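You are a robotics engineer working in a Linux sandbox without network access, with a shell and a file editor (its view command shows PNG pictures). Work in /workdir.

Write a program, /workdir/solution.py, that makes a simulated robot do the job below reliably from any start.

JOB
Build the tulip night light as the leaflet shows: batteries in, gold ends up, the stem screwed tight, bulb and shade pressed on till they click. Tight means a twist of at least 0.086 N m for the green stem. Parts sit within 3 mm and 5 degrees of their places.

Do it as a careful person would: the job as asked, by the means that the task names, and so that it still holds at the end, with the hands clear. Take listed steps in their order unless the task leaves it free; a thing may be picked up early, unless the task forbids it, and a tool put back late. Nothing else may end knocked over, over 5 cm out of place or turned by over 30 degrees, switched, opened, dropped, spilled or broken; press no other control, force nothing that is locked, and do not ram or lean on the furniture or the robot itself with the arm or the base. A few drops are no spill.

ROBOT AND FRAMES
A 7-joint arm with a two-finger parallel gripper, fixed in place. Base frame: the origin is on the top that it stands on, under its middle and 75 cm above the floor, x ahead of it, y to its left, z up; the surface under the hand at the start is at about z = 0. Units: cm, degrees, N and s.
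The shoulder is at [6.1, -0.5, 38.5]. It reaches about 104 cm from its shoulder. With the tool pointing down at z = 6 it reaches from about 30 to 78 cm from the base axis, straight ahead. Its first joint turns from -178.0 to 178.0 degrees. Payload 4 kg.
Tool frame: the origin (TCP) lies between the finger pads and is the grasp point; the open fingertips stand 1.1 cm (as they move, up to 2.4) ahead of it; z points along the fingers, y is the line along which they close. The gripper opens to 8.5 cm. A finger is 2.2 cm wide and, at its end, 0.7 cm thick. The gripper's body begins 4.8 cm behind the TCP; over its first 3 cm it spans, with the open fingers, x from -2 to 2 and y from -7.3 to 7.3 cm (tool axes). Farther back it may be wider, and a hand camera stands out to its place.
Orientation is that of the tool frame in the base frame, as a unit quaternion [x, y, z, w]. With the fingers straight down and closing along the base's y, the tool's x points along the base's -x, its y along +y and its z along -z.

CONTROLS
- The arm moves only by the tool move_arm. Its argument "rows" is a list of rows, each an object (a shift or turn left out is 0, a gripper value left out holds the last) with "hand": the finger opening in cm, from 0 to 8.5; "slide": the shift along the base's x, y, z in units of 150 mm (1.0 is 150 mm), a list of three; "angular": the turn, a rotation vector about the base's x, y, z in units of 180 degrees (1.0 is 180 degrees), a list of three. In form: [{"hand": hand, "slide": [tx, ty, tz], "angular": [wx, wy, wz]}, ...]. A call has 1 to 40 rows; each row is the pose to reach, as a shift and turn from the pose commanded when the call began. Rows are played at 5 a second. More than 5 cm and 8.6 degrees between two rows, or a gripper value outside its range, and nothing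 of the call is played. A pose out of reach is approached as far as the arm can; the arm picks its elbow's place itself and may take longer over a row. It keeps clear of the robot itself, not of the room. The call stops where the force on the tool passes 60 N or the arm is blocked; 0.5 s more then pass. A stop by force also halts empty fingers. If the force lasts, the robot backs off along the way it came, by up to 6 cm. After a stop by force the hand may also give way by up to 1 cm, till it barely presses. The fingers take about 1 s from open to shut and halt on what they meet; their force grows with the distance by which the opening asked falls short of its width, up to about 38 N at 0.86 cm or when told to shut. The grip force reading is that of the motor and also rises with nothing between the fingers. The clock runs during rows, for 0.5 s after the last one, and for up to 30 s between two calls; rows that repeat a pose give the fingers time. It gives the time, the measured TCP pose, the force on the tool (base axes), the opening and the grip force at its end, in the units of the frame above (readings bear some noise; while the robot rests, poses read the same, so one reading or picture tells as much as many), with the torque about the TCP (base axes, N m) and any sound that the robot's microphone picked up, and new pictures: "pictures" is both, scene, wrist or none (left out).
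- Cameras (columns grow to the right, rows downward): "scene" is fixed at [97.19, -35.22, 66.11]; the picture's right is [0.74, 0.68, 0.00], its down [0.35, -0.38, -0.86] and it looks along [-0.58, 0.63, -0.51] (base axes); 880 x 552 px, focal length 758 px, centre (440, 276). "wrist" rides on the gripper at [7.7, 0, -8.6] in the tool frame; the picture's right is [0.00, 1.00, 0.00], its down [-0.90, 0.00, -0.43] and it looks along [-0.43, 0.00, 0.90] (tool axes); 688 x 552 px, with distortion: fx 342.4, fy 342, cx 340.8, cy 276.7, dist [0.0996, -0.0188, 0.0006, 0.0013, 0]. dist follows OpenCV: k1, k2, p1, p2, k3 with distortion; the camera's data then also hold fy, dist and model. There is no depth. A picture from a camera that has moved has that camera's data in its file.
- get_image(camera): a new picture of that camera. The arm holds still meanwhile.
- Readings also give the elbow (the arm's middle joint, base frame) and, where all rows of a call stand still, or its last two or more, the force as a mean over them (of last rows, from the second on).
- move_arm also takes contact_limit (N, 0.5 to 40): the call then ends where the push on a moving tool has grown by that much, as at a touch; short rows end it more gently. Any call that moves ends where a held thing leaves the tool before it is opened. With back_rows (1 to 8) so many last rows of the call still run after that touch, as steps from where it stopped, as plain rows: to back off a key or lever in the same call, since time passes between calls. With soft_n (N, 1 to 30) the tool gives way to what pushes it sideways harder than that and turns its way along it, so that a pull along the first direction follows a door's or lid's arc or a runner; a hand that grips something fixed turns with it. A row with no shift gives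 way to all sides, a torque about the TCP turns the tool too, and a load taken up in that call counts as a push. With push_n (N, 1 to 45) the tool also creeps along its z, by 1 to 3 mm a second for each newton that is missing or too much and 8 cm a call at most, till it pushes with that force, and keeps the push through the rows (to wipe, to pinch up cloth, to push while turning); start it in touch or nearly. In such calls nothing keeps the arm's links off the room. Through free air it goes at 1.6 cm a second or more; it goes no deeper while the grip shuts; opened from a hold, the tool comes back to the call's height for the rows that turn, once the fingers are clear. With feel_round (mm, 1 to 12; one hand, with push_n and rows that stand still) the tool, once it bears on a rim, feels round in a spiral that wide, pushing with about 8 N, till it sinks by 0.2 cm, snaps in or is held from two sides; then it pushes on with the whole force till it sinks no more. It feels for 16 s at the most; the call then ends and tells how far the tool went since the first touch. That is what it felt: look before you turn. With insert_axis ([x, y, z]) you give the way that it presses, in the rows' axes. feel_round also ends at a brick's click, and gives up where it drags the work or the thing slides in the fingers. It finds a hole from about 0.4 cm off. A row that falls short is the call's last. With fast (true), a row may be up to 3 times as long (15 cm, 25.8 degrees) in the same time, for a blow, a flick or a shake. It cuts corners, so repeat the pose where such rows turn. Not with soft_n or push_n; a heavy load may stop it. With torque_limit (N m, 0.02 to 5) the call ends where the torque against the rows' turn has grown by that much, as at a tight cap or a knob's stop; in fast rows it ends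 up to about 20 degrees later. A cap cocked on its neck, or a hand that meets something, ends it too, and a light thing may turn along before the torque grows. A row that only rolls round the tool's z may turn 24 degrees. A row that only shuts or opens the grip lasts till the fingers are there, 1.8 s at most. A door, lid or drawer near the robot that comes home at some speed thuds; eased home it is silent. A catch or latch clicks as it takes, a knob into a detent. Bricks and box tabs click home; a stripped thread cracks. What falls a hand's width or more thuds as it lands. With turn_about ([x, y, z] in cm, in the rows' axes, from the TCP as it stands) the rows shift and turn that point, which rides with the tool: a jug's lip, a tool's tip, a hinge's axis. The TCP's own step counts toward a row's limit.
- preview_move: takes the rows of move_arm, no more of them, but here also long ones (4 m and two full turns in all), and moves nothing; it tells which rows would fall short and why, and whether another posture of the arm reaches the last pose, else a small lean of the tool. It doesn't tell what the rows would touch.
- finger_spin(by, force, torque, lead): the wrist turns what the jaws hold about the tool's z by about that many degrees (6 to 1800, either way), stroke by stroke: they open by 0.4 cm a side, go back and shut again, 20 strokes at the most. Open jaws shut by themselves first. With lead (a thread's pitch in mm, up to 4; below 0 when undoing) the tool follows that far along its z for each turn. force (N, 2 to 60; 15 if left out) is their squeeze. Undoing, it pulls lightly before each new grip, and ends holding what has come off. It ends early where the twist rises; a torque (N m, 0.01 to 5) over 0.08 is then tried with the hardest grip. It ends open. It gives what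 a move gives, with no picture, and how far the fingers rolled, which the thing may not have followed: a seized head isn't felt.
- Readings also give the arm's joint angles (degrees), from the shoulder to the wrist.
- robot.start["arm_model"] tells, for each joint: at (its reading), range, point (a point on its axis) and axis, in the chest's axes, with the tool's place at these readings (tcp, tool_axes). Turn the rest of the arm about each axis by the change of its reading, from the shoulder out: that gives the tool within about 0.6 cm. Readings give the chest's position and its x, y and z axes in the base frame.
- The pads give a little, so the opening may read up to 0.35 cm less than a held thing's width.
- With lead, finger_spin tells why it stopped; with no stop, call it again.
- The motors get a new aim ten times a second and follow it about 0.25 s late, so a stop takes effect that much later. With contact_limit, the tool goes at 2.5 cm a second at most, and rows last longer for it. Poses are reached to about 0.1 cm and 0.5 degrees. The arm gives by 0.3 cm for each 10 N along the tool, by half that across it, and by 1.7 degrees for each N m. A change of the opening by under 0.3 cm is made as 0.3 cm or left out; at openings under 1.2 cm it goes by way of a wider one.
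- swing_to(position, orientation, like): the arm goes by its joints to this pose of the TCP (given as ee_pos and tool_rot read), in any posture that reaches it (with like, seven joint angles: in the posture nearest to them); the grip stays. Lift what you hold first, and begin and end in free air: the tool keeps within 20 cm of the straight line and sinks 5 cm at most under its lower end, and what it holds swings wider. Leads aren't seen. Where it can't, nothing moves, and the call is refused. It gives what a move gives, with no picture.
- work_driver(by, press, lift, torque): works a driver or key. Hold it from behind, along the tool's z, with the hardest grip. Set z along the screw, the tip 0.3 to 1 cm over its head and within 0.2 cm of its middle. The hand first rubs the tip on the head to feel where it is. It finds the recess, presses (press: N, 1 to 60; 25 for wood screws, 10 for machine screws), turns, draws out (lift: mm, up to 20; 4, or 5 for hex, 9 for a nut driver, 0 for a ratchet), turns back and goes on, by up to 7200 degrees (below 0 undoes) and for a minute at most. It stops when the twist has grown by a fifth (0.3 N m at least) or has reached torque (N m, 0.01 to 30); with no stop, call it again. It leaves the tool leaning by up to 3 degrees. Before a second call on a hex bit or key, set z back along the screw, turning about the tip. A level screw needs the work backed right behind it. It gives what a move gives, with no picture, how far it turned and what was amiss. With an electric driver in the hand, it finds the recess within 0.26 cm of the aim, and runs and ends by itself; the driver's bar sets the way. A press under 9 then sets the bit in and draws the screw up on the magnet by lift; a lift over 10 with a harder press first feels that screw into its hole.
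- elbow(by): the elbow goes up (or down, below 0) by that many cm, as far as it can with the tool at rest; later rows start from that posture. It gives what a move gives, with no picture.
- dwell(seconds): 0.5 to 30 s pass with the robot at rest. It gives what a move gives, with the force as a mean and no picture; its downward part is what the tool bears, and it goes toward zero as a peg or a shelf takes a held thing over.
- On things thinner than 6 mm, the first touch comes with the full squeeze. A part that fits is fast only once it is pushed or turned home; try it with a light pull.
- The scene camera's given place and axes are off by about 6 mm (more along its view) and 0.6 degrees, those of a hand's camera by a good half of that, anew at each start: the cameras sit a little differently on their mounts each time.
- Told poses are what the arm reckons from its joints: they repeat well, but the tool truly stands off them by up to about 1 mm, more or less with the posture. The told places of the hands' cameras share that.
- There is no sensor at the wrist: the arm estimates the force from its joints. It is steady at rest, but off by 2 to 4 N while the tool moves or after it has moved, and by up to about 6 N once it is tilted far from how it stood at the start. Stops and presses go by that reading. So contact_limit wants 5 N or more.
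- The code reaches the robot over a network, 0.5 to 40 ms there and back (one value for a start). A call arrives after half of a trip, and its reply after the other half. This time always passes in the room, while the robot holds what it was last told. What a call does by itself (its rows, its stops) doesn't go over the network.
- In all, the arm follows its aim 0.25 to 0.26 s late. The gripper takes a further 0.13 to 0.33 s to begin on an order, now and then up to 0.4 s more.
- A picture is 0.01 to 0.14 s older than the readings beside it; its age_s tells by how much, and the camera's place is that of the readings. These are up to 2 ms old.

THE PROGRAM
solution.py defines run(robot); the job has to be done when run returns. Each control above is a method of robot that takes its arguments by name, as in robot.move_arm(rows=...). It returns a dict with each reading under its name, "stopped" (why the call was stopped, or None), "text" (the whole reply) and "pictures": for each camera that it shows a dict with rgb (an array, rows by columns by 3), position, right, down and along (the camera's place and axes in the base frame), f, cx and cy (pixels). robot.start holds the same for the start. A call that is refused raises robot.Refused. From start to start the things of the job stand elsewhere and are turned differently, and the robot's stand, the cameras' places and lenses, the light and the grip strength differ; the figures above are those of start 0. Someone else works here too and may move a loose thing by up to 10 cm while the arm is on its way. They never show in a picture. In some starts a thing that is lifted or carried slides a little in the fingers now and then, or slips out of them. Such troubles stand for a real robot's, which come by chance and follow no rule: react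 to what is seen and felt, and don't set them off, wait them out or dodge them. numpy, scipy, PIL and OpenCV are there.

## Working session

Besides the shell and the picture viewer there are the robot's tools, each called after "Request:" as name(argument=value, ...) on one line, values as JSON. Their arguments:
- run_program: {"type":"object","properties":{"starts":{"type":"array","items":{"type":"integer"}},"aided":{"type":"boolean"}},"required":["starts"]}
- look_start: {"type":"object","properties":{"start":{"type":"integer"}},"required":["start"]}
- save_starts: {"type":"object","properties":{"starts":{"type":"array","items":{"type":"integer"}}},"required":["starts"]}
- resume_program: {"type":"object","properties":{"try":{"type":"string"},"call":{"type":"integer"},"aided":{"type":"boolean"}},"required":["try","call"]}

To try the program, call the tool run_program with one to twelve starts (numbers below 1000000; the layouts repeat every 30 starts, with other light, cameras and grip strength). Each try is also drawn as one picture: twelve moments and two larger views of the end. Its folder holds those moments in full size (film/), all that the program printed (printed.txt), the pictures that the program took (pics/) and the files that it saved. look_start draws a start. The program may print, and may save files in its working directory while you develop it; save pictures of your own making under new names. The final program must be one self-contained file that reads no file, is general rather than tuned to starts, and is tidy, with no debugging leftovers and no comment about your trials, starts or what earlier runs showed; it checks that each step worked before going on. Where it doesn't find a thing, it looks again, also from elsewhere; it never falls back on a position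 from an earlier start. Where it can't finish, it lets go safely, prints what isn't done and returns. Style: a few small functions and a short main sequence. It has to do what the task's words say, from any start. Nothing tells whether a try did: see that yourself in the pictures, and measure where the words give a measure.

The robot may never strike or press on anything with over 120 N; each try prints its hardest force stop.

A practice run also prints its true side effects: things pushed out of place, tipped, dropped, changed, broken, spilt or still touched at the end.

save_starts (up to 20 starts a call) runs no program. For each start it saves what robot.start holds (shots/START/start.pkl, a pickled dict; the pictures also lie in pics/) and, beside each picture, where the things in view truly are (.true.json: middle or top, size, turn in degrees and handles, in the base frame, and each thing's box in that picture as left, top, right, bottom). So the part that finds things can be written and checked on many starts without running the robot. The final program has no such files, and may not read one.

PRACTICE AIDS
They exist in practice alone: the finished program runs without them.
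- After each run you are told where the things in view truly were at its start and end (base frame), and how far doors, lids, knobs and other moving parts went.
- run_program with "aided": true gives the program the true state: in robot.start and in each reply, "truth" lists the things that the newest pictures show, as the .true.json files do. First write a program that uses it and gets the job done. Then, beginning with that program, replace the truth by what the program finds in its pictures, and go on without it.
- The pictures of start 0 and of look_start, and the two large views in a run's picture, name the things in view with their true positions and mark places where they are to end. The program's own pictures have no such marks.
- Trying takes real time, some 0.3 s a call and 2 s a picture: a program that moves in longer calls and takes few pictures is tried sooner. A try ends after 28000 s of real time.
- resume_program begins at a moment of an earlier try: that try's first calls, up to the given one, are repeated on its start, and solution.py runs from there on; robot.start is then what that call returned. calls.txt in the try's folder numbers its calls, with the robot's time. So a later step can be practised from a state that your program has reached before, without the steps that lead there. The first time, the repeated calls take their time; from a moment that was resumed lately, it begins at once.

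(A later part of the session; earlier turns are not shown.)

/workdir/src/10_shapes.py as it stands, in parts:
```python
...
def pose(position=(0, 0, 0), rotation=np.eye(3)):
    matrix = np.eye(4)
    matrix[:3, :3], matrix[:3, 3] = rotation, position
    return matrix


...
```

Request:
run_program(starts=[0,2,3,8,9,13,17,19,21,26,29,24], aided=true)

```text
start 0: the program ran to its end; ended at 504 s after 223 calls; force stops 0; side effects: none; picture: runs/015_start0/film.png
truly, at the start (base frame, cm): cream lamp pot middle [48.6, 27.1, 5.5], turned 172.0 degrees; blue battery middle [15.3, 33.9, 2.5], turned -42.0 degrees; blue battery middle [62.4, 27.7, 3.1], turned -103.0 degrees; brown battery cover middle [27.0, 38.5, 2.3], turned -27.0 degrees; green leaf ring middle [36.3, 14.7, 3.8], turned 6.0 degrees; green stem middle [50.8, 38.1, 5.6], turned 37.0 degrees; white bulb middle [60.0, 36.2, 2.1], turned 171.0 degrees; purple tulip shade middle [70.5, 43.6, 3.3], turned -76.0 degrees
truly, at the end (base frame, cm): cream lamp pot middle [48.7, 27.1, 5.5], turned 172.0 degrees; brown battery cover middle [48.7, 27.1, 7.5], turned -31.0 degrees; green leaf ring middle [48.7, 27.1, 14.2], turned -6.0 degrees; green stem middle [48.7, 27.1, 14.2], turned -60.0 degrees; white bulb middle [48.7, 27.1, 19.7], turned 148.0 degrees; purple tulip shade middle [48.7, 27.1, 21.4], turned -70.0 degrees; brown work mat middle [48.0, 29.5, 0.3], turned 0.0 degrees; night light leaflet middle [50.0, 57.5, 13.3], turned 0.0 degrees; battery stand middle [31.0, 25.5, 1.5], turned 0.0 degrees
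truly, parts that move: trolley castor turns from 0 (shut) to 360 (open) degrees: 0 at the start, 0 to 0 on the way, 0 at the end; trolley wheel turns from 0 (shut) to 360 (open) degrees: 0 at the start, 0 to 0 on the way, 0 at the end; trolley castor turns from 0 (shut) to 360 (open) degrees: 0 at the start, 0 to 0 on the way, 0 at the end; trolley castor turns from 0 (shut) to 360 (open) degrees: 0 at the start, 0 to 0 on the way, 0 at the end; trolley wheel turns from 0 (shut) to 360 (open) degrees: 0 at the start, 0 to 0 on the way, 0 at the end; trolley wheel turns from 0 (shut) to 360 (open) degrees: 0 at the start, 0 to 0 on the way, 0 at the end
The night light is built.
time 504.2 calls 223

start 2: the program ran to its end; ended at 483 s after 215 calls; force stops 0; side effects: none; picture: runs/015_start2/film.png
truly, at the start (base frame, cm): cream lamp pot middle [63.0, 30.5, 5.5], turned 72.0 degrees; blue battery middle [49.5, 25.0, 3.1], turned -8.0 degrees; blue battery middle [44.7, 38.1, 3.1], turned -151.0 degrees; brown battery cover middle [25.9, 39.7, 2.3], turned 131.0 degrees; green leaf ring middle [39.3, 16.5, 3.8], turned -40.0 degrees; green stem middle [41.9, 26.6, 5.6], turned 39.0 degrees; white bulb middle [74.0, 40.5, 2.1], turned 157.0 degrees; purple tulip shade middle [51.8, 13.8, 3.3], turned 47.0 degrees; brown work mat middle [49.6, 28.8, 0.3], turned 0.0 degrees; battery stand middle [32.6, 24.7, 1.5], turned 0.0 degrees
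truly, at the end (base frame, cm): cream lamp pot middle [63.1, 30.5, 5.5], turned 72.0 degrees; brown battery cover middle [63.1, 30.4, 7.5], turned 112.0 degrees; green leaf ring middle [63.1, 30.5, 14.2], turned 70.0 degrees; green stem middle [63.1, 30.5, 14.2], turned -37.0 degrees; white bulb middle [63.1, 30.5, 19.7], turned 160.0 degrees; purple tulip shade middle [63.1, 30.5, 21.4], turned 29.0 degrees; brown work mat middle [49.6, 28.8, 0.3], turned 0.0 degrees
truly, parts that move: trolley castor turns from 0 (shut) to 360 (open) degrees: 0 at the start, 0 to 0 on the way, 0 at the end; trolley wheel turns from 0 (shut) to 360 (open) degrees: 0 at the start, 0 to 0 on the way, 0 at the end; trolley wheel turns from 0 (shut) to 360 (open) degrees: 0 at the start, 0 to 0 on the way, 0 at the end; trolley wheel turns from 0 (shut) to 360 (open) degrees: 0 at the start, 0 to 0 on the way, 0 at the end
The night light is built.
time 483.4 calls 215

start 3: the program ran to its end; ended at 158 s after 95 calls; force stops 0; side effects: none; picture: runs/015_start3/film.png
truly, at the start (base frame, cm): cream lamp pot middle [29.9, 40.6, 5.5], turned 76.0 degrees; blue battery middle [41.4, 32.5, 3.1], turned -55.0 degrees; blue battery middle [41.4, 35.7, 3.1], turned 92.0 degrees; brown battery cover middle [36.6, 16.1, 2.3], turned 138.0 degrees; green leaf ring middle [69.2, 30.2, 3.8], turned -170.0 degrees; green stem middle [51.9, 28.6, 5.6], turned 95.0 degrees; white bulb middle [56.8, 19.4, 2.1], turned -14.0 degrees; purple tulip shade middle [46.9, 0.5, 2.3], turned 114.0 degrees; battery stand middle [31.0, 25.5, 1.5], turned 0.0 degrees; brown work mat middle [48.0, 29.5, 0.3], turned 0.0 degrees
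truly, at the end (base frame, cm): cream lamp pot middle [29.9, 40.6, 5.5], turned 76.0 degrees; blue battery middle [41.4, 32.5, 3.1], turned -52.0 degrees; blue battery middle [41.4, 35.7, 3.1], turned 92.0 degrees; brown battery cover middle [36.6, 16.1, 2.3], turned 138.0 degrees; green leaf ring middle [69.2, 30.2, 3.8], turned -170.0 degrees; green stem middle [51.9, 28.6, 5.6], turned 95.0 degrees; white bulb middle [56.8, 19.4, 2.1], turned -15.0 degrees; purple tulip shade middle [46.9, 0.5, 2.3], turned 114.0 degrees; brown work mat middle [48.0, 29.5, 0.3], turned 0.0 degrees; battery stand middle [31.0, 25.5, 1.5], turned 0.0 degrees; night light leaflet middle [43.7, 58.2, 13.3], turned 0.0 degrees; trolley castor middle [1.7, 25.7, 2.8], turned to 0.0 degrees (shut 0.0, open 360.0); trolley wheel middle [1.7, 25.2, 1.5], turned to 0.0 degrees (shut 0.0, open 360.0)
truly, parts that move: trolley castor turns from 0 (shut) to 360 (open) degrees: 0 at the start, 0 to 0 on the way, 0 at the end; trolley castor turns from 0 (shut) to 360 (open) degrees: 0 at the start, 0 to 0 on the way, 0 at the end; trolley castor turns from 0 (shut) to 360 (open) degrees: 0 at the start, 0 to 0 on the way, 0 at the end; trolley wheel turns from 0 (shut) to 360 (open) degrees: 0 at the start, 0 to 0 on the way, 0 at the end
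the arm stopped on its way: stopped in row 5: the force on the tool changed by as much as was asked; the commanded pose now lies on the row's line, as far along as the tool got
the arm stopped on its way: stopped in row 4: the force on the tool changed by as much as was asked; the commanded pose now lies on the row's line, as far along as the tool got
the arm stopped on its way: stopped in row 5: the force on the tool changed by as much as was asked; the commanded pose now lies on the row's line, as far along as the tool got
the arm stopped on its way: stopped in row 5: the force on the tool changed by as much as was asked; the commanded pose now lies on the row's line, as far along as the tool got
the arm stopped on its way: stopped in row 5: the force on the tool changed by as much as was asked; the commanded pose now lies on the row's line, as far along as the tool got
the arm stopped on its way: stopped in row 5: the force on the tool changed by as much as was asked; the commanded pose now lies on the row's line, as far along as the tool got
the arm stopped on its way: stopped in row 5: the force on the tool changed by as much as was asked; the commanded pose now lies on the row's line, as far along as the tool got
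the arm stopped on its way: stopped in row 4: the force on the tool changed by as much as was asked; the commanded pose now lies on the row's line, as far along as the tool got
the arm stopped on its way: stopped in row 5: the force on the tool changed by as much as was asked; the commanded pose now lies on the row's line, as far along as the tool got
the arm stopped on its way: stopped in row 5: the force on the tool changed by as much as was asked; the commanded pose now lies on the row's line, as far along as the tool got
Stopped because the battery could not be mounted. Not mounted: battery, battery, cover, stem, ring, bulb, shade.
time 158.5 calls 95

start 8: the program ran to its end; ended at 659 s after 304 calls; force stops 0; side effects: none; picture: runs/015_start8/film.png
truly, at the start (base frame, cm): cream lamp pot middle [60.3, -21.6, 5.5], turned 160.0 degrees; blue battery middle [49.9, -24.8, 3.1], turned -143.0 degrees; blue battery middle [52.4, -32.4, 3.1], turned -178.0 degrees; brown battery cover middle [53.4, -2.0, 2.3], turned 145.0 degrees; green leaf ring middle [66.3, -11.9, 3.8], turned 129.0 degrees; green stem middle [65.0, -45.9, 5.6], turned 85.0 degrees; white bulb middle [60.3, -35.9, 2.1], turned 127.0 degrees; purple tulip shade middle [86.9, -46.3, 2.3], turned 162.0 degrees; cream trolley middle [32.7, 29.2, 38.2], turned -45.0 degrees; trolley castor middle [26.4, 9.9, 2.8], turned to 0.0 degrees (shut 0.0, open 360.0); trolley wheel middle [26.1, 9.6, 1.5], turned to 0.0 degrees (shut 0.0, open 360.0); battery stand middle [47.0, -10.9, 1.5], turned -45.0 degrees; toy panda middle [64.0, 26.5, 5.0], turned -45.0 degrees; yellow toy chick middle [58.1, 29.9, 2.5], turned -35.0 degrees; trolley castor middle [51.4, 34.9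, 2.8], turned to 0.0 degrees (shut 0.0, open 360.0)
truly, at the end (base frame, cm): cream lamp pot middle [60.1, -21.8, 5.5], turned 157.0 degrees; brown battery cover middle [60.1, -21.8, 7.5], turned 135.0 degrees; green leaf ring middle [60.1, -21.8, 14.2], turned 160.0 degrees; green stem middle [60.1, -21.8, 14.2], turned 11.0 degrees; white bulb middle [60.1, -21.8, 19.7], turned 164.0 degrees; purple tulip shade middle [84.4, -49.8, 2.3], turned 157.0 degrees; slate grey hand towel middle [105.3, -60.6, 6.6], its own corners [[113.1, -46.5, 8.8], [89.4, -72.6, -1.5], [102.3, -79.7, 6.9], [127.6, -58.4, 0.3]], 26% lying open; dark brown hand towel middle [108.9, -46.8, 1.3], its own corners [[124.1, -50.4, 0.3], [96.9, -63.5, 0.4], [103.9, -63.4, 0.4], [124.4, -53.7, 0.9]], 27% lying open; top white drawer unit drawer middle [59.3, -42.5, -11.1], slid to 0.0 (shut 0.0, open 47.5); brown work mat middle [61.9, -20.1, 0.3], turned -45.0 degrees; dark mauve bath towel middle [112.3, -63.7, 4.2], its own corners [[116.3, -42.0, 2.8], [111.1, -84.9, 0.3], [101.6, -83.4, 5.8], [105.8, -41.4, 9.9]], 11% lying open; night light leaflet middle [83.1, -1.8, 13.3], turned -45.0 degrees
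truly, parts that move: trolley castor turns from 0 (shut) to 360 (open) degrees: 0 at the start, 0 to 0 on the way, 0 at the end; trolley wheel turns from 0 (shut) to 360 (open) degrees: 0 at the start, 0 to 0 on the way, 0 at the end; trolley castor turns from 0 (shut) to 360 (open) degrees: 0 at the start, 0 to 0 on the way, 0 at the end; top white drawer unit drawer slides from 0 (shut) to 475 (open) mm: 0 at the start, 0 to 0 on the way, 0 at the end; trolley castor turns from 0 (shut) to 360 (open) degrees: 0 at the start, 0 to 0 on the way, 0 at the end
the fingers missed the shade
the fingers missed the shade
the arm stopped on its way: None
the fingers missed the shade
the fingers missed the shade
the arm stopped on its way: None
the fingers missed the shade
the fingers missed the shade
the fingers missed the shade
the fingers missed the shade
Stopped because the shade could not be mounted. Not mounted: shade.
time 659.4 calls 304

start 9: the program ran to its end; ended at 366 s after 266 calls; force stops 0; side effects: none; picture: runs/015_start9/film.png
truly, at the start (base frame, cm): cream lamp pot middle [29.0, -7.4, 5.5], turned -66.0 degrees; blue battery middle [56.6, -5.0, 3.1], turned -22.0 degrees; blue battery middle [61.0, 2.2, 3.1], turned -95.0 degrees; brown battery cover middle [48.9, -7.1, 2.3], turned 31.0 degrees; green leaf ring middle [67.9, -12.4, 3.8], turned 71.0 degrees; green stem middle [40.4, 4.0, 5.6], turned -129.0 degrees; white bulb middle [49.9, -30.3, 2.1], turned 6.0 degrees; purple tulip shade middle [77.6, -25.9, 2.7], turned -170.0 degrees; battery stand middle [36.4, -0.4, 1.5], turned -45.0 degrees; night light leaflet middle [73.8, 8.6, 13.3], turned -45.0 degrees; cream trolley middle [22.1, 39.8, 38.2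], turned -45.0 degrees; brown work mat middle [51.3, -9.5, 0.3], turned -45.0 degrees; toy panda middle [53.4, 37.1, 5.0], turned -45.0 degrees
truly, at the end (base frame, cm): cream lamp pot middle [30.0, -3.1, 5.4], turned -66.0 degrees; blue battery middle [56.6, -5.0, 3.1], turned -22.0 degrees; blue battery middle [54.3, 4.3, 3.1], turned -101.0 degrees; brown battery cover middle [48.9, -7.1, 2.3], turned 31.0 degrees; green leaf ring middle [67.9, -12.4, 3.8], turned 71.0 degrees; green stem middle [40.4, 4.0, 5.6], turned -129.0 degrees; white bulb middle [49.9, -30.3, 2.1], turned 5.0 degrees; purple tulip shade middle [77.6, -25.9, 2.7], turned -170.0 degrees; brown work mat middle [51.3, -9.5, 0.3], turned -45.0 degrees; night light leaflet middle [73.8, 8.6, 13.3], turned -45.0 degrees; battery stand middle [36.4, -0.3, 1.5], turned -45.0 degrees; toy panda middle [53.4, 37.1, 5.0], turned -45.0 degrees; green toy stand middle [53.0, 36.7, 0.9], turned -42.0 degrees; yellow toy chick middle [47.5, 40.4, 2.5], turned -35.0 degrees; trolley castor middle [15.8, 20.5, 2.8], turned to 0.0 degrees (shut 0.0, open 360.0); trolley wheel middle [15.5, 20.2, 1.5], turned to 0.0 degrees (shut 0.0, open 360.0)
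truly, parts that move: trolley castor turns from 0 (shut) to 360 (open) degrees: 0 at the start, 0 to 0 on the way, 0 at the end; trolley wheel turns from 0 (shut) to 360 (open) degrees: 0 at the start, 0 to 0 on the way, 0 at the end; top white drawer unit drawer slides from 0 (shut) to 475 (open) mm: 0 at the start, 0 to 0 on the way, 0 at the end
the battery can't be brought to the lamp
the battery can't be brought to the lamp
the battery can't be brought to the lamp
the battery can't be brought to the lamp
the battery can't be brought to the lamp
the battery can't be brought to the lamp
the battery can't be brought to the lamp
the battery can't be brought to the lamp
the battery can't be brought to the lamp
the battery can't be brought to the lamp
Stopped because the battery could not be mounted. Not mounted: battery, battery, cover, stem, ring, bulb, shade.
time 365.8 calls 266

start 13: the program ran to its end; ended at 722 s after 346 calls; force stops 0; side effects: none; picture: runs/015_start13/film.png
truly, at the start (base frame, cm): cream lamp pot middle [52.3, -13.2, 5.5], turned 82.0 degrees; blue battery middle [29.2, 11.4, 2.5], turned 158.0 degrees; blue battery middle [37.0, 16.9, 0.7], turned 44.0 degrees; brown battery cover middle [48.0, 4.0, 2.3], turned 31.0 degrees; green leaf ring middle [59.0, -32.6, 3.8], turned 41.0 degrees; green stem middle [67.7, -15.1, 5.6], turned -169.0 degrees; white bulb middle [64.1, -20.1, 2.1], turned 74.0 degrees; purple tulip shade middle [80.4, -26.9, 2.7], turned 42.0 degrees; night light leaflet middle [72.5, 8.8, 13.3], turned -45.0 degrees; brown work mat middle [51.3, -9.5, 0.3], turned -45.0 degrees; battery stand middle [36.4, -0.4, 1.5], turned -45.0 degrees; toy panda middle [53.4, 37.1, 5.0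], turned -45.0 degrees
truly, at the end (base frame, cm): cream lamp pot middle [52.3, -13.3, 5.5], turned 82.0 degrees; brown battery cover middle [52.2, -13.3, 7.5], turned 53.0 degrees; green leaf ring middle [52.3, -13.3, 14.2], turned 84.0 degrees; green stem middle [52.3, -13.3, 14.2], turned 109.0 degrees; purple tulip shade middle [52.3, -13.3, 21.4], turned 118.0 degrees; brown work mat middle [51.3, -9.6, 0.3], turned -45.0 degrees; night light leaflet middle [72.5, 8.8, 13.3], turned -45.0 degrees; battery stand middle [36.4, -0.4, 1.5], turned -45.0 degrees
truly, parts that move: trolley castor turns from 0 (shut) to 360 (open) degrees: 0 at the start, 0 to 0 on the way, 0 at the end; trolley wheel turns from 0 (shut) to 360 (open) degrees: 0 at the start, 0 to 0 on the way, 0 at the end; trolley castor turns from 0 (shut) to 360 (open) degrees: 0 at the start, 0 to 0 on the way, 0 at the end; trolley wheel turns from 0 (shut) to 360 (open) degrees: 0 at the start, 0 to 0 on the way, 0 at the end; trolley wheel turns from 0 (shut) to 360 (open) degrees: 0 at the start, -168.7 to 61 on the way, 61 at the end; trolley castor turns from 0 (shut) to 360 (open) degrees: 0 at the start, 0 to 105.8 on the way, 5.7 at the end; trolley castor turns from 0 (shut) to 360 (open) degrees: 105.8 at the start, 105.8 to 105.8 on the way, 105.8 at the end; trolley castor turns from 0 (shut) to 360 (open) degrees: 5.7 at the start, 5.7 to 5.7 on the way, 5.7 at the end
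swing_to was refused: it found no way there; nothing moved
the arm stopped on its way: stopped in row 2: the held thing left the tool; the commanded pose is now the measured one
the battery slipped out of the fingers
The night light is built.
time 721.9 calls 345

start 17: the program ran to its end; ended at 712 s after 384 calls; force stops 0; side effects: none; picture: runs/015_start17/film.png
truly, at the start (base frame, cm): cream lamp pot middle [62.9, -16.2, 5.5], turned -9.0 degrees; blue battery middle [63.2, -29.7, 3.1], turned 139.0 degrees; blue battery middle [52.8, -32.6, 3.1], turned 132.0 degrees; brown battery cover middle [48.9, 3.0, 2.3], turned 43.0 degrees; green leaf ring middle [54.2, -23.9, 3.8], turned 168.0 degrees; green stem middle [57.8, -32.7, 5.6], turned 56.0 degrees; white bulb middle [77.2, -26.8, 2.1], turned 80.0 degrees; purple tulip shade middle [52.5, -48.1, 2.7], turned 93.0 degrees; battery stand middle [47.0, -10.9, 1.5], turned -45.0 degrees; brown work mat middle [61.9, -20.1, 0.3], turned -45.0 degrees
truly, at the end (base frame, cm): cream lamp pot middle [62.8, -16.2, 5.5], turned -8.0 degrees; brown battery cover middle [62.8, -16.2, 7.5], turned 50.0 degrees; green leaf ring middle [62.8, -16.2, 14.2], turned 170.0 degrees; green stem middle [62.8, -16.2, 14.2], turned -42.0 degrees; white bulb middle [62.8, -16.2, 19.7], turned 94.0 degrees; purple tulip shade middle [51.2, -27.9, 2.9], turned 60.0 degrees; brown work mat middle [61.9, -20.1, 0.3], turned -45.0 degrees; battery stand middle [47.0, -10.9, 1.5], turned -45.0 degrees; night light leaflet middle [83.1, -1.8, 13.3], turned -45.0 degrees
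truly, parts that move: trolley castor turns from 0 (shut) to 360 (open) degrees: 0 at the start, 0 to 0 on the way, 0 at the end; trolley wheel turns from 0 (shut) to 360 (open) degrees: 0 at the start, 0 to 0 on the way, 0 at the end; trolley castor turns from 0 (shut) to 360 (open) degrees: 0 at the start, 0 to 0 on the way, 0 at the end; trolley castor turns from 0 (shut) to 360 (open) degrees: 0 at the start, 0 to 0 on the way, 0 at the end; trolley wheel turns from 0 (shut) to 360 (open) degrees: 0 at the start, 0 to 0 on the way, 0 at the end; trolley wheel turns from 0 (shut) to 360 (open) degrees: 0 at the start, 0 to 0 on the way, 0 at the end
the bulb sits askew in the fingers
Stopped because the shade could not be mounted. Not mounted: shade.
time 712.2 calls 384

start 19: the program ran to its end; ended at 584 s after 262 calls; force stops 0; side effects: none; picture: runs/015_start19/film.png
truly, at the start (base frame, cm): cream lamp pot middle [55.0, -40.0, 5.3], turned -115.0 degrees; blue battery middle [32.2, -6.5, 3.1], turned -163.0 degrees; blue battery middle [34.9, -12.9, 3.1], turned 62.0 degrees; brown battery cover middle [49.5, -22.0, 2.3], turned -165.0 degrees; green leaf ring middle [69.1, -34.8, 3.8], turned 99.0 degrees; green stem middle [54.2, -7.7, 5.6], turned -121.0 degrees; white bulb middle [73.8, -22.3, 2.1], turned 83.0 degrees; purple tulip shade middle [60.1, -27.1, 3.3], turned 148.0 degrees
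truly, at the end (base frame, cm): cream lamp pot middle [61.9, -34.5, 5.4], turned -115.0 degrees; brown battery cover middle [61.9, -34.6, 7.5], turned 140.0 degrees; green leaf ring middle [61.9, -34.6, 14.2], turned 64.0 degrees; green stem middle [61.9, -34.5, 14.2], turned 143.0 degrees; purple tulip shade middle [61.9, -34.5, 21.4], turned 102.0 degrees; brown work mat middle [58.4, -16.6, 0.3], turned -45.0 degrees
truly, parts that move: second white drawer unit drawer slides from 0 (shut) to 475 (open) mm: -0 at the start, -0 to -0 on the way, -0 at the end; trolley castor turns from 0 (shut) to 360 (open) degrees: 0 at the start, 0 to 0 on the way, 0 at the end; trolley wheel turns from 0 (shut) to 360 (open) degrees: 0 at the start, 0 to 0 on the way, 0 at the end; trolley wheel turns from 0 (shut) to 360 (open) degrees: 0 at the start, 0 to 0 on the way, 0 at the end; trolley wheel turns from 0 (shut) to 360 (open) degrees: 0 at the start, 0 to 0 on the way, 0 at the end
The night light is built.
time 583.6 calls 262

start 21: the program ran to its end; ended at 489 s after 203 calls; force stops 0; side effects: none; picture: runs/015_start21/film.png
truly, at the start (base frame, cm): cream lamp pot middle [31.1, 38.1, 5.5], turned 173.0 degrees; blue battery middle [50.4, 23.7, 3.1], turned 65.0 degrees; blue battery middle [42.7, 26.6, 3.1], turned 27.0 degrees; brown battery cover middle [33.9, 17.5, 2.3], turned -153.0 degrees; green leaf ring middle [46.8, 14.1, 3.8], turned 94.0 degrees; green stem middle [47.5, 35.1, 5.6], turned 45.0 degrees; white bulb middle [41.4, 41.2, 2.1], turned -46.0 degrees; purple tulip shade middle [60.1, 23.9, 3.3], turned -127.0 degrees; battery stand middle [21.5, 25.2, 1.5], turned -1.0 degrees; brown work mat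 middle [38.5, 28.9, 0.3], turned -1.0 degrees; night light leaflet middle [40.0, 57.5, 13.3], turned 0.0 degrees; toy panda middle [6.5, 64.0, 5.0], turned 0.0 degrees; trolley castor middle [-8.3, 25.7, 2.8], turned to 0.0 degrees (shut 0.0, open 360.0); green toy stand middle [6.5, 63.4, 0.9], turned 3.0 degrees; cream trolley middle [-17.5, 43.8, 38.2], turned 0.0 degrees; trolley wheel middle [-8.3, 25.2, 1.5], turned to 0.0 degrees (shut 0.0, open 360.0)
truly, at the end (base frame, cm): cream lamp pot middle [31.1, 38.2, 5.5], turned 173.0 degrees; brown battery cover middle [31.1, 38.1, 7.5], turned -130.0 degrees; green leaf ring middle [31.1, 38.2, 14.2], turned -5.0 degrees; green stem middle [31.1, 38.2, 14.2], turned -49.0 degrees; white bulb middle [31.1, 38.2, 19.7], turned 27.0 degrees; purple tulip shade middle [31.1, 38.2, 21.4], turned -127.0 degrees; night light leaflet middle [40.0, 57.5, 13.3], turned 0.0 degrees; brown work mat middle [38.5, 28.9, 0.3], turned -1.0 degrees; battery stand middle [21.5, 25.2, 1.5], turned -1.0 degrees
truly, parts that move: trolley castor turns from 0 (shut) to 360 (open) degrees: 0 at the start, 0 to 0 on the way, 0 at the end; trolley wheel turns from 0 (shut) to 360 (open) degrees: 0 at the start, 0 to 0 on the way, 0 at the end
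The night light is built.
time 489.0 calls 203

start 26: the program ran to its end; ended at 310 s after 197 calls; force stops 0; side effects: none; picture: runs/015_start26/film.png
truly, at the start (base frame, cm): cream lamp pot middle [61.5, -13.8, 5.5], turned -95.0 degrees; blue battery middle [50.8, -22.5, 3.1], turned -83.0 degrees; blue battery middle [39.9, -6.9, 3.1], turned 37.0 degrees; brown battery cover middle [48.5, 2.2, 2.3], turned 154.0 degrees; green leaf ring middle [57.1, -33.6, 3.8], turned -86.0 degrees; green stem middle [90.3, -36.9, 1.7], turned 57.0 degrees; white bulb middle [67.5, -40.4, 2.1], turned -5.0 degrees; purple tulip shade middle [78.7, -20.6, 3.3], turned 32.0 degrees
truly, at the end (base frame, cm): cream lamp pot middle [61.5, -13.8, 5.5], turned -95.0 degrees; brown battery cover middle [61.6, -13.9, 7.5], turned 92.0 degrees; green leaf ring middle [57.1, -33.6, 3.8], turned -86.0 degrees; green stem middle [49.6, -30.8, 1.6], turned 33.0 degrees; white bulb middle [67.5, -40.4, 2.1], turned -5.0 degrees; purple tulip shade middle [78.7, -20.6, 3.3], turned 32.0 degrees; brown work mat middle [61.1, -19.8, 0.3], turned -44.0 degrees; battery stand middle [46.2, -10.8, 1.5], turned -44.0 degrees; second white drawer unit drawer middle [55.8, -38.9, -24.1], slid to -0.0 (shut 0.0, open 47.5); night light leaflet middle [79.5, 1.8, 13.3], turned -45.0 degrees
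truly, parts that move: trolley castor turns from 0 (shut) to 360 (open) degrees: 0 at the start, 0 to 0 on the way, 0 at the end; trolley wheel turns from 0 (shut) to 360 (open) degrees: 0 at the start, 0 to 0 on the way, 0 at the end; second white drawer unit drawer slides from 0 (shut) to 475 (open) mm: -0 at the start, -0 to -0 on the way, -0 at the end
there is no room to set the stem down
there is no room to set the stem down
there is no room to set the stem down
there is no room to set the stem down
there is no room to set the stem down
there is no room to set the stem down
there is no room to set the stem down
there is no room to set the stem down
there is no room to set the stem down
there is no room to set the stem down
the arm stopped on its way: None
Stopped because the stem could not be mounted. Not mounted: stem, ring, bulb, shade.
time 309.7 calls 197

start 29: the program ran to its end; ended at 443 s after 298 calls; force stops 0; side effects: none; picture: runs/015_start29/film.png
truly, at the start (base frame, cm): cream lamp pot middle [44.6, -22.2, 5.5], turned -174.0 degrees; blue battery middle [29.1, -4.7, 3.1], turned -102.0 degrees; blue battery middle [50.6, -15.8, 3.1], turned 5.0 degrees; brown battery cover middle [32.4, 12.1, 2.1], turned 150.0 degrees; green leaf ring middle [70.6, -13.8, 3.8], turned -173.0 degrees; green stem middle [83.8, -24.1, 1.0], turned -137.0 degrees; white bulb middle [62.9, 0.2, 2.1], turned -82.0 degrees; purple tulip shade middle [33.4, -13.8, 3.3], turned 16.0 degrees
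truly, at the end (base frame, cm): cream lamp pot middle [50.4, -23.3, 5.4], turned -174.0 degrees; brown battery cover middle [50.4, -23.3, 7.5], turned 82.0 degrees; green leaf ring middle [70.6, -13.8, 3.8], turned -173.0 degrees; green stem middle [58.9, -13.0, 1.6], turned -158.0 degrees; white bulb middle [62.9, 0.2, 2.1], turned -82.0 degrees; purple tulip shade middle [33.4, -13.8, 3.2], turned 16.0 degrees; brown work mat middle [51.3, -9.5, 0.3], turned -45.0 degrees; night light leaflet middle [72.5, 8.8, 13.3], turned -45.0 degrees; battery stand middle [36.4, -0.3, 1.5], turned -45.0 degrees; top white drawer unit drawer middle [48.7, -31.9, -11.1], slid to 0.0 (shut 0.0, open 47.5)
truly, parts that move: top white drawer unit drawer slides from 0 (shut) to 475 (open) mm: 0 at the start, 0 to 0 on the way, 0 at the end; trolley castor turns from 0 (shut) to 360 (open) degrees: 0 at the start, 0 to 0 on the way, 0 at the end; trolley wheel turns from 0 (shut) to 360 (open) degrees: 0 at the start, 0 to 0 on the way, 0 at the end; trolley castor turns from 0 (shut) to 360 (open) degrees: 0 at the start, 0 to 0 on the way, 0 at the end; trolley castor turns from 0 (shut) to 360 (open) degrees: 0 at the start, 0 to 0 on the way, 0 at the end; trolley wheel turns from 0 (shut) to 360 (open) degrees: 0 at the start, 0 to 0 on the way, 0 at the end; trolley wheel turns from 0 (shut) to 360 (open) degrees: 0 at the start, 0 to 0 on the way, 0 at the end
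Stopped because the stem could not be mounted. Not mounted: stem, ring, bulb, shade.
time 442.8 calls 298

start 24: the program ran to its end; ended at 549 s after 240 calls; force stops 0; side effects: none; picture: runs/015_start24/film.png
truly, at the start (base frame, cm): cream lamp pot middle [49.6, 11.1, 5.3], turned -89.0 degrees; blue battery middle [38.4, 15.2, 3.1], turned 57.0 degrees; blue battery middle [25.1, 45.0, 3.1], turned -57.0 degrees; brown battery cover middle [51.2, 31.8, 2.3], turned -171.0 degrees; green leaf ring middle [70.4, 21.7, 3.8], turned -82.0 degrees; green stem middle [41.1, 23.6, 5.6], turned 39.0 degrees; white bulb middle [65.4, 35.6, 2.1], turned -77.0 degrees; purple tulip shade middle [81.0, 40.2, 2.7], turned -61.0 degrees
truly, at the end (base frame, cm): cream lamp pot middle [51.5, 19.0, 5.4], turned -90.0 degrees; brown battery cover middle [51.5, 19.1, 7.5], turned 174.0 degrees; green leaf ring middle [51.5, 19.0, 14.2], turned 89.0 degrees; green stem middle [51.5, 19.0, 14.2], turned -48.0 degrees; purple tulip shade middle [51.5, 19.0, 21.4], turned -111.0 degrees; brown work mat middle [48.0, 29.5, 0.3], turned 0.0 degrees; battery stand middle [31.0, 25.5, 1.5], turned 0.0 degrees
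truly, parts that move: trolley castor turns from 0 (shut) to 360 (open) degrees: 0 at the start, 0 to 0 on the way, 0 at the end; trolley wheel turns from 0 (shut) to 360 (open) degrees: 0 at the start, 0 to 0 on the way, 0 at the end
The night light is built.
time 549.0 calls 240
```

```bash
cd /workdir; cat > dev/lg.sh <<'EOF'
#!/bin/bash
# lg.sh run from to [width]: compact log between call numbers
awk -v a=$2 -v b=$3 '/^[0-9]+ /{n=$1} n>=a && n<=b' /workdir/runs/$1/log.txt | sed -e 's/mean force: \[[^]]*\]//; s/; the commanded pose.*//; s/  */ /g; s/'"'"'//g; s/move_arm/mv/; s/the force on the tool changed by as much as was asked/CONTACT/; s/contact_limit/cl/; s/\[[0-9.]*s\]//' | cut -c1-${4:-200}
EOF
chmod +x dev/lg.sh; dev/lg.sh 015_start3 14 32
```

```text
14 swing_to {} t35 [38.87 37.91 18.47] F [-4.7, -3.2, -1.3] w8.50 q [49, 40, 1, 93, -1, 47, 87] 
15 picture
 >> search (battery [41.48 35.68 3.04] tilt 0.5 ERR [ 0.08 -0.02 -0.06] true tilt 0, lead 0.44, ov 0.65, 3, ) 
 >> search (battery NONE [[41.4, 32.5, 3.1], [41.4, 35.7, 3.1]], lead 0.00, , 3, ALOFT) 
 >> search (battery [41.47 35.69 3.08] tilt 0.3 ERR [ 0.07 -0.01 -0.02] true tilt 0, lead 0.48, ov 0.68, 1, ) 
16 swing_to {} t42 [43.92 38.21 18.32] F [-3.3, -4.4, -0.3] w8.50 q [45, 44, 0, 84, 0, 52, 0] 
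17 picture
 >> search (battery [41.48 35.68 3.06] tilt 0.2 ERR [ 0.08 -0.02 -0.04] true tilt 0, lead 0.53, ov 0.71, 2, ) 
 >> inspect (battery [41.48 35.7 3.1 ] tilt 0.0 ERR [ 0.08 -0. -0. ] true tilt 0, ov 0.74) 
 >> choose_grip (battery, mounts, lean 0, w, 1.4, 3.8, [41.48 35.7 5.83]) 
18 mv {rows: 2} t45 [43.92 38.21 18.32] F [-3.4, -4.6, -0.3] w3.78 q [45, 44, 0, 84, 0, 52, 0] 
19 mv {rows: 4} t47 [41.47 35.66 11.89] F [-0.6, -0.3, -0.4] w3.78 q [47, 47, 3, 94, -4, 39, -12] 
20 picture
 >> update (True, battery [41.49 35.68 3.1 ] tilt 0.0 ERR [ 0.09 -0.02 -0. ] true tilt 0, ov 0.84) 
21 mv {rows: 6, cl: 8} t49 [41.55 35.72 7.78] F [-0.3, -1.8, 0.1] w3.78 q [47, 51, 3, 94, -4, 34, -12] stopped in row 5: CONTACT
22 mv {rows: 3} t50 [41.46 35.66 10.72] F [-0.4, -2.9, -0.2] w3.78 q [47, 48, 3, 95, -4, 38, -12] 
 >> recover 
23 mv {rows: 2} t52 [41.46 35.67 10.73] F [-0.4, -2.7, -0.3] w8.50 q [47, 48, 3, 95, -4, 38, -12] 
24 mv {rows: 4} t54 [43.92 38.16 18.34] F [-1.4, -2.3, -0.3] w8.50 q [44, 44, -1, 85, 1, 51, -1] 
25 picture
 >> search (battery [41.44 35.64 2.97] tilt 0.2 ERR [ 0.04 -0.06 -0.13] true tilt 0, lead 0.60, ov 0.80, 3, ) 
 >> inspect (battery [41.49 35.68 3.1 ] tilt 0.0 ERR [ 0.09 -0.02 -0. ] true tilt 0, ov 0.76) 
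 >> choose_grip (battery, mounts, lean 0, w, 1.4, 3.8, [41.49 35.68 5.83]) 
26 mv {rows: 2} t57 [43.89 38.15 18.29] F [-1.4, -2.2, -0.2] w3.82 q [44, 44, -1, 85, 1, 51, -1] 
27 mv {rows: 4} t58 [41.42 35.63 11.81] F [-1.3, -2.3, -0.1] w3.82 q [46, 47, 2, 95, -3, 38, -12] 
28 picture
 >> update (True, battery [41.49 35.68 3.1 ] tilt 0.0 ERR [ 0.09 -0.02 -0. ] true tilt 0, ov 0.85) 
29 mv {rows: 5, cl: 8} t61 [41.55 35.74 7.76] F [-0.7, -3.1, 0.9] w3.82 q [46, 51, 2, 95, -3, 33, -12] stopped in row 4: CONTACT
30 mv {rows: 3} t62 [41.41 35.69 10.82] F [-1.2, -2.4, -0.3] w3.82 q [47, 48, 2, 96, -3, 37, -13] 
 >> recover 
31 mv {rows: 2} t64 [41.45 35.66 10.74] F [-0.1, -1.8, -0.4] w8.46 q [47, 48, 2, 95, -3, 36, -13] 
32 mv {rows: 4} t65 [43.86 38.07 18.34] F [-3.3, -3.4, -1.1] w8.46 q [44, 44, -2, 84, 1, 52, 0] 
```

```bash
cd /workdir && dev/lg.sh 015_start13 14 150 | grep -v "check_grasp\|picture\|search" | head -120
```

```text
14 swing_to {} t54 [37.97 19.44 15.8 ] F [1.3, -1.0, 1.5] w8.51 q [31, 32, -1, 119, 1, 29, 27] 
16 swing_to {} t60 [39.81 15.32 15.99] F [1.3, 1.5, 1.8] w8.51 q [25, 31, 1, 120, -2, 29, -53] 
 >> inspect (battery [36.94 16.92 0.78] tilt 90.8 ERR [-0.06 0.02 0.08] true tilt 90, ov 0.98) 
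 >> choose_grip (battery, RESTAGE, lean 14, w, 1.4, 3.8, [36.18 17.69 2.78]) 
18 swing_to {} t63 [37.18 16.63 13.5 ] F [1.2, 1.2, -0.4] w8.51 q [17, 37, 0, 119, -24, 33, -42] 
19 mv {rows: 2} t65 [37.18 16.63 13.51] F [1.0, 1.1, -0.4] w3.85 q [17, 37, 0, 119, -24, 33, -42] 
20 mv {rows: 3} t66 [37.22 16.61 8.59] F [-0.4, 0.5, 1.2] w3.85 q [15, 44, -2, 120, -26, 25, -38] 
 >> update (True, battery [36.91 16.89 0.75] tilt 91.4 ERR [-0.09 -0.01 0.05] true tilt 90, ov 0.98) 
22 mv {rows: 6, cl: 8} t69 [36.12 17.66 2.76] F [1.0, -0.9, 0.8] w3.85 q [14, 53, -7, 120, -29, 14, -36] 
23 mv {rows: 2} t71 [36.11 17.66 2.77] F [1.0, -0.8, 0.8] w1.41 q [14, 53, -7, 120, -29, 14, -36] 
24 mv {rows: 4} t72 [36.14 17.65 6.78] F [-0.7, -0.2, 0.5] w1.41 q [16, 46, -4, 121, -28, 20, -38] 
26 mv {rows: 4} t74 [36.18 17.69 15.05] F [0.6, -0.6, 0.0] w1.41 q [20, 34, 2, 120, -24, 34, -44] 
27 swing_to {} t76 [37.96 15.84 14.97] F [-1.8, 1.4, 0.4] w1.41 q [21, 38, 0, 111, -9, 44, -20] 
28 mv {rows: 4} t77 [37.91 15.83 6.44] F [0.5, 0.9, 1.1] w1.41 q [20, 49, -1, 112, -10, 32, -18] 
30 mv {rows: 4} t79 [37.86 15.82 3.84] F [-0.1, 0.6, -0.5] w1.41 q [20, 52, -1, 111, -10, 29, -17] 
31 mv {rows: 6, cl: 6} t80 [37.88 15.85 3.35] F [-0.4, 0.8, 3.1] w1.41 q [20, 53, -2, 111, -10, 28, -17] 
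32 mv {rows: 2} t82 [37.9 15.86 3.27] F [1.0, 0.5, 0.2] w2.99 q [20, 53, -2, 111, -10, 28, -17] 
33 mv {rows: 4} t83 [39.31 15.72 9.11] F [0.3, -0.7, -0.2] w2.99 q [20, 46, 0, 110, -9, 37, -18] 
 >> set_down 
34 mv {rows: 2} t85 [39.31 15.72 9.09] F [0.3, -0.7, -0.3] w8.51 q [20, 46, 0, 110, -9, 37, -18] 
35 mv {rows: 4} t86 [42.23 15.41 16.47] F [0.4, -0.6, -0.1] w8.51 q [26, 32, 5, 116, -5, 32, -22] 
 >> inspect (battery [39.17 22.08 0.74] tilt 90.2 ERR [-0.13 -0.02 0.04] true tilt 90, ov 0.96) 
 >> choose_grip (battery, RESTAGE, lean 0, w, 1.4, 3.8, [37.77 22.14 2.59]) 
37 mv {rows: 2} t89 [42.22 15.41 16.43] F [0.4, -0.6, 0.0] w3.81 q [26, 32, 5, 116, -5, 32, -22] 
38 mv {rows: 5} t90 [37.71 22.19 8.56] F [-1.0, -0.8, 1.6] w3.81 q [38, 43, 4, 118, -7, 19, -30] 
 >> update (True, battery [39.17 22.08 0.74] tilt 90.9 ERR [-0.13 -0.02 0.04] true tilt 90, ov 0.92) 
40 mv {rows: 6, cl: 8} t93 [37.74 22.17 2.54] F [0.2, 1.5, 1.9] w3.81 q [37, 52, 2, 119, -8, 9, -30] 
41 mv {rows: 2} t95 [37.74 22.17 2.55] F [0.2, 1.3, 2.0] w1.41 q [37, 52, 2, 119, -8, 9, -30] 
42 mv {rows: 4} t96 [37.75 22.13 6.63] F [0.2, 0.2, 1.2] w1.41 q [38, 46, 3, 120, -8, 14, -30] 
44 mv {rows: 4} t98 [37.75 22.1 15.03] F [0.9, 1.1, 1.1] w1.41 q [40, 33, 6, 118, -6, 28, -31] 
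45 swing_to {} t101 [54.89 -0.06 14.96] F [1.8, 0.2, 1.9] w1.41 q [1, 42, 1, 98, -1, 40, -22] 
46 mv {rows: 4} t102 [54.86 -0. 6.27] F [0.4, 1.0, 0.6] w1.41 q [1, 52, 1, 99, -1, 29, -22] 
48 mv {rows: 4} t104 [54.87 0.02 3.88] F [0.1, 0.0, 1.4] w1.41 q [1, 54, 1, 99, -1, 26, -22] 
49 mv {rows: 6, cl: 6} t105 [54.87 -0.01 3.24] F [-1.0, -1.2, 2.2] w1.41 q [1, 55, 1, 99, -1, 25, -22] 
50 mv {rows: 2} t107 [54.87 -0.01 3.24] F [-0.9, -1.2, 2.4] w2.97 q [1, 55, 1, 99, -1, 25, -22] 
51 mv {rows: 4} t108 [54.76 0.07 9.26] F [-0.8, 1.8, 1.2] w2.97 q [0, 48, 0, 99, 0, 32, -23] 
 >> set_down 
52 mv {rows: 2} t110 [54.76 0.07 9.24] F [-0.7, 1.8, 1.3] w8.51 q [0, 48, 0, 99, 0, 32, -23] 
53 mv {rows: 4} t111 [58.94 -2.29 16.43] F [0.2, 1.2, 0.0] w8.51 q [-1, 45, 2, 87, -2, 48, -26] 
 >> inspect (battery [56.38 -0.68 1.77] tilt 95.0 ERR [ 0.08 -0.08 0.47] true tilt 90, ov 0.97) 
 >> choose_grip (battery, RESTAGE, lean 35, w, 1.4, 3.8, [54.38 0.14 3.38]) 
55 mv {rows: 2} t113 [58.91 -2.28 16.54] F [-0.1, 0.9, 0.4] w8.51 q [-1, 44, 2, 87, -2, 48, -26] 
56 swing_to {} t117 [51.21 1.45 16.53] F [1.5, 0.7, 2.8] w8.51 q [16, 35, 1, 135, -48, -27, 12] 
57 mv {rows: 2} t119 [51.21 1.44 16.5 ] F [1.5, 0.7, 2.8] w3.85 q [16, 35, 1, 135, -48, -27, 12] 
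58 mv {rows: 4} t120 [51.21 1.47 8.29] F [0.3, -0.4, 2.9] w3.85 q [12, 51, -5, 134, -37, -42, 0] 
 >> update (True, battery [56.16 -0.58 1.25] tilt 92.4 ERR [-0.14 0.02 -0.05] true tilt 90, ov 0.98) 
60 mv {rows: 6, cl: 8} t124 [54.19 0.24 3.11] F [-1.8, 0.3, 5.5] w3.85 q [8, 59, -4, 126, -33, -38, 1] 
61 mv {rows: 2} t125 [54.23 0.37 3.22] F [-1.2, 2.6, 8.5] w1.41 q [8, 58, -5, 126, -34, -38, 2] 
62 mv {rows: 4} t127 [54.22 0.23 6.9 ] F [0.7, -0.7, 0.9] w1.41 q [9, 52, -3, 127, -37, -33, 5] 
64 mv {rows: 6} t129 [54.24 0.25 21.08] F [-0.7, -0.8, 1.8] w1.41 q [34, 30, 30, 127, -59, -3, 26] 
64 swing_to REFUSED it found no way there; nothing moved
 !! set_down TROUBLE swing_to was refused: it found no way there; nothing moved
65 mv {rows: 3} t130 [54.24 0.24 24.02] F [0.5, -1.6, 2.3] w1.41 q [48, 31, 51, 126, -60, 8, 27] 
67 mv {rows: 2} t132 [54.21 0.19 26.99] F [-0.1, 0.1, 2.2] w0.00 q [56, 30, 62, 124, -51, 15, 19] the forearm leant on something, up to 8 N | stopped in row 2: the held thing left the tool
 !! set_down TROUBLE the arm stopped on its way: stopped in row 2: the held thing left the tool
 >> recover 
68 mv {rows: 4} t134 [54.24 0.22 30.97] F [-0.2, -1.1, 2.1] w0.00 q [65, 29, 75, 121, -43, 24, 13] 
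70 mv {rows: 3} t135 [54.2 0.2 33.95] F [-0.8, 0.3, 1.6] w0.00 q [70, 29, 82, 118, -38, 30, 9] 
 >> recover 
71 swing_to {} t140 [62.82 -4.88 29.78] F [0.3, 0.4, -1.1] w0.00 q [-5, 40, 0, 68, 0, 72, -25] 
72 mv {rows: 2} t142 [62.83 -4.89 29.77] F [0.3, 0.5, -1.1] w8.51 q [-5, 40, 0, 68, 0, 72, -25] 
74 swing_to {} t145 [ 66.69 -11.54 16.43] F [-0.5, 1.9, 1.6] w8.51 q [-12, 55, -1, 64, 1, 61, 28] 
76 swing_to {} t152 [ 62.44 -16.02 16.43] F [0.9, -1.0, 1.0] w8.51 q [-15, 51, 2, 74, -2, 56, -85] 
78 swing_to {} t162 [62.87 -6.72 15.07] F [0.2, 0.1, 1.5] w8.51 q [0, 48, -2, 84, 22, 45, 90] 
 >> inspect (battery [ 63.51 -12.73 1.29] tilt 90.6 ERR [-0.09 0.07 -0.01] true tilt 90, ov 0.96) 
 >> choose_grip (battery, RESTAGE, lean 1, w, 1.4, 3.8, [ 62.36 -11.91 3.19]) 
80 swing_to {} t170 [ 62.31 -11.9 13.53] F [-0.6, 1.4, 0.5] w8.51 q [-12, 52, 0, 78, 0, 50, -23] 
81 mv {rows: 2} t172 [ 62.32 -11.9 13.54] F [-0.6, 1.4, 0.6] w3.85 q [-12, 52, 0, 78, 0, 50, -23] 
82 mv {rows: 3} t173 [ 62.26 -11.89 9.21] F [-1.0, 1.0, -0.7] w3.85 q [-12, 56, 1, 78, 0, 45, -23] 
 >> update (True, battery [ 63.49 -12.71 1.31] tilt 90.3 ERR [-0.11 0.09 0.01] true tilt 90, ov 0.97) 
84 mv {rows: 5, cl: 8} t176 [ 62.29 -11.92 3.21] F [-0.5, 0.1, 2.3] w3.85 q [-12, 62, 1, 78, 0, 39, -23] 
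85 mv {rows: 2} t178 [ 62.3 -11.92 3.22] F [-0.2, 0.0, 2.5] w1.41 q [-12, 62, 1, 78, 0, 39, -23] 
86 mv {rows: 4} t179 [ 62.31 -11.89 7.2 ] F [1.3, 0.3, 1.3] w1.41 q [-12, 58, 1, 79, 0, 43, -23] 
88 mv {rows: 4} t181 [ 62.35 -11.88 15.03] F [-0.2, -0.4, 0.9] w1.41 q [-11, 50, 1, 77, 0, 52, -22] 
89 swing_to {} t182 [54.67 -0.49 15.03] F [0.3, 0.4, 2.2] w1.41 q [0, 42, 0, 98, 1, 40, -15] 
90 mv {rows: 4} t184 [54.67 -0.51 6.3 ] F [0.3, 0.8, 2.2] w1.41 q [0, 52, 0, 99, 1, 30, -15] 
92 mv {rows: 4} t185 [54.73 -0.49 3.98] F [0.5, -0.3, 0.9] w1.41 q [0, 54, 1, 99, 1, 26, -15] 
93 mv {rows: 6, cl: 6} t187 [54.69 -0.47 3.3 ] F [-0.6, -1.2, 1.4] w1.41 q [0, 55, 1, 99, 1, 26, -15] 
94 mv {rows: 2} t188 [54.69 -0.47 3.3 ] F [-0.6, -1.3, 1.6] w2.97 q [0, 55, 1, 99, 1, 26, -15] 
95 mv {rows: 4} t190 [54.61 -0.45 9.29] F [-1.1, -0.5, 0.8] w2.97 q [0, 48, 1, 99, 1, 32, -15] 
 >> set_down 
96 mv {rows: 2} t192 [54.61 -0.45 9.27] F [-1.0, -0.5, 0.8] w8.51 q [0, 48, 1, 99, 1, 32, -15] 
97 mv {rows: 4} t193 [59.37 -0.96 16.43] F [-1.0, 1.5, 0.6] w8.51 q [-3, 45, -4, 86, 4, 48, -3] 
 >> inspect (battery [56.31 -0.86 1.78] tilt 94.8 ERR [0.11 0.04 0.48] true tilt 90, ov 0.97) 
 >> choose_grip (battery, RESTAGE, lean 35, w, 1.4, 3.8, [54.22 -0.33 3.38]) 
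99 mv {rows: 2} t194 [59.33 -0.93 16.46] F [-1.0, 1.5, 0.7] w8.51 q [-3, 45, -4, 86, 4, 48, -3] 
100 swing_to {} t199 [50.88 0.56 16.47] F [-0.5, -1.1, 4.1] w8.51 q [11, 35, 2, 138, -29, -28, 5] 
101 mv {rows: 2} t201 [50.9 0.57 16.48] F [-0.4, -1.1, 4.2] w3.85 q [11, 35, 2, 138, -29, -28, 5] 
102 mv {rows: 4} t202 [50.9 0.54 8.27] F [-0.4, 0.1, 1.9] w3.85 q [8, 52, -3, 137, -23, -44, -2] 
 >> update (True, battery [56.05 -0.91 1.25] tilt 91.7 ERR [-0.15 -0.01 -0.05] true tilt 90, ov 0.97) 
104 mv {rows: 6, cl: 8} t206 [53.97 -0.4 3.1 ] F [-0.8, 1.3, 5.8] w3.85 q [5, 58, -3, 128, -21, -38, 0] 
105 mv {rows: 2} t207 [54.09 -0.41 3.21] F [-0.3, 0.6, 9.3] w1.41 q [5, 58, -3, 128, -21, -38, 0] 
106 mv {rows: 4} t208 [54.04 -0.31 6.93] F [0.0, 0.9, 3.4] w1.41 q [6, 52, -2, 129, -23, -33, 1] 
108 mv {rows: 7} t211 [54. -0.35 22.59] F [-1.3, -0.5, 1.8] w1.41 q [24, 26, 23, 128, -34, -2, 13] 
109 swing_to {} t217 [ 40.66 -22.36 22.46] F [1.0, 0.6, 1.1] w1.41 q [-63, 53, 0, 91, -43, 85, -27] 
110 mv {rows: 6} t219 [ 40.71 -22.4 8.05] F [-0.3, 1.1, 1.1] w1.41 q [-63, 70, 0, 86, -44, 76, -18] 
112 mv {rows: 4} t220 [ 40.71 -22.41 5.95] F [0.4, -0.2, 2.3] w1.41 q [-63, 73, 0, 84, -45, 75, -18] 
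113 mv {rows: 6, cl: 6} t222 [ 40.69 -22.4 5.34] F [2.1, -1.0, 1.2] w1.41 q [-63, 74, 0, 84, -45, 75, -17] 
114 mv {rows: 2} t223 [ 40.69 -22.39 5.33] F [2.1, -1.0, 0.9] w2.99 q [-63, 74, 0, 84, -45, 75, -17] 
115 mv {rows: 4} t225 [ 38.49 -27.13 8.3 ] F [0.9, -0.3, 0.1] w2.99 q [-66, 72, 2, 78, -42, 82, -20] 
 >> set_down 
116 mv {rows: 4} t226 [ 38.44 -27.13 16.53] F [1.5, 0.0, 1.2] w2.99 q [-66, 63, 3, 82, -41, 87, -24] 
117 swing_to {} t229 [ 41.44 -24.09 18.56] F [0.9, 0.5, 0.7] w2.99 q [-33, 33, 2, 108, -2, 39, -54] 
118 mv {rows: 2} t231 [ 41.48 -24.15 18.54] F [0.9, 0.3, 1.4] w8.51 q [-33, 33, 2, 108, -2, 39, -54] 
 >> inspect (battery [ 41.59 -20.38 3.1 ] tilt 0.0 ERR [-0.01 0.02 0. ] true tilt 0, ov 0.88) 
 >> choose_grip (battery, mounts, lean 0, w, 1.4, 3.8, [ 41.59 -20.38 5.83]) 
120 swing_to {} t234 [ 41.59 -20.38 13.47] F [0.7, -0.1, 1.2] w8.51 q [-30, 38, 0, 113, -1, 29, -30] 
121 mv {rows: 2} t236 [ 41.58 -20.4 13.47] F [0.4, 0.1, 1.0] w3.76 q [-30, 38, 0, 113, -1, 30, -30] 
122 mv {rows: 2} t237 [ 41.54 -20.44 11.78] F [0.2, 0.5, 0.2] w3.76 q [-30, 40, 0, 114, -1, 27, -29] 
 >> update (True, battery [ 41.56 -20.37 3.1 ] tilt 0.0 ERR [-0.04 0.03 0. ] true tilt 0, ov 0.86) 
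124 mv {rows: 6, cl: 8} t240 [ 41.59 -20.38 5.8 ] F [0.4, 0.2, 2.2] w3.76 q [-30, 48, 0, 114, -1, 18, -29] 
125 mv {rows: 2} t241 [ 41.6 -20.38 5.81] F [0.6, 0.4, 2.4] w1.41 q [-30, 48, 0, 114, -1, 18, -29] 
126 mv {rows: 4} t243 [ 41.58 -20.37 9.84] F [-0.1, -0.6, 0.8] w1.41 q [-30, 42, 1, 114, -1, 24, -29] 
128 mv {rows: 4} t244 [ 41.54 -20.38 17.97] F [1.1, 0.8, 1.3] w1.41 q [-29, 32, 1, 111, -1, 37, -29] 
129 swing_to {} t248 [53.01 -7.24 17.97] F [-0.1, 2.0, 0.1] w1.41 q [-9, 38, 0, 98, -1, 44, -89] 
130 mv {rows: 2} t249 [53.06 -7.24 16.54] F [-1.2, 1.0, 2.0] w1.41 q [-9, 40, 0, 99, -1, 42, -89] 
 >> update (True, pot [ 52.19 -13.23 5.45] tilt 0.0 ERR [-0.11 -0.03 -0.05] true tilt 0 dyaw -0, ov 0.98) 
132 mv {rows: 3} t251 [ 52.48 -11.14 12.62] F [-0.4, 1.0, 0.8] w1.41 q [-13, 44, 0, 100, -1, 37, -84] 
 >> update (True, pot [ 52.18 -13.21 5.45] tilt 0.0 ERR [-0.12 -0.01 -0.05] true tilt 0 dyaw -0, ov 0.94) 
134 mv {rows: 3} t252 [ 52.46 -11.17 11.87] F [-0.2, 1.6, 1.1] w1.41 q [-13, 45, 0, 100, -1, 36, -84] 
```

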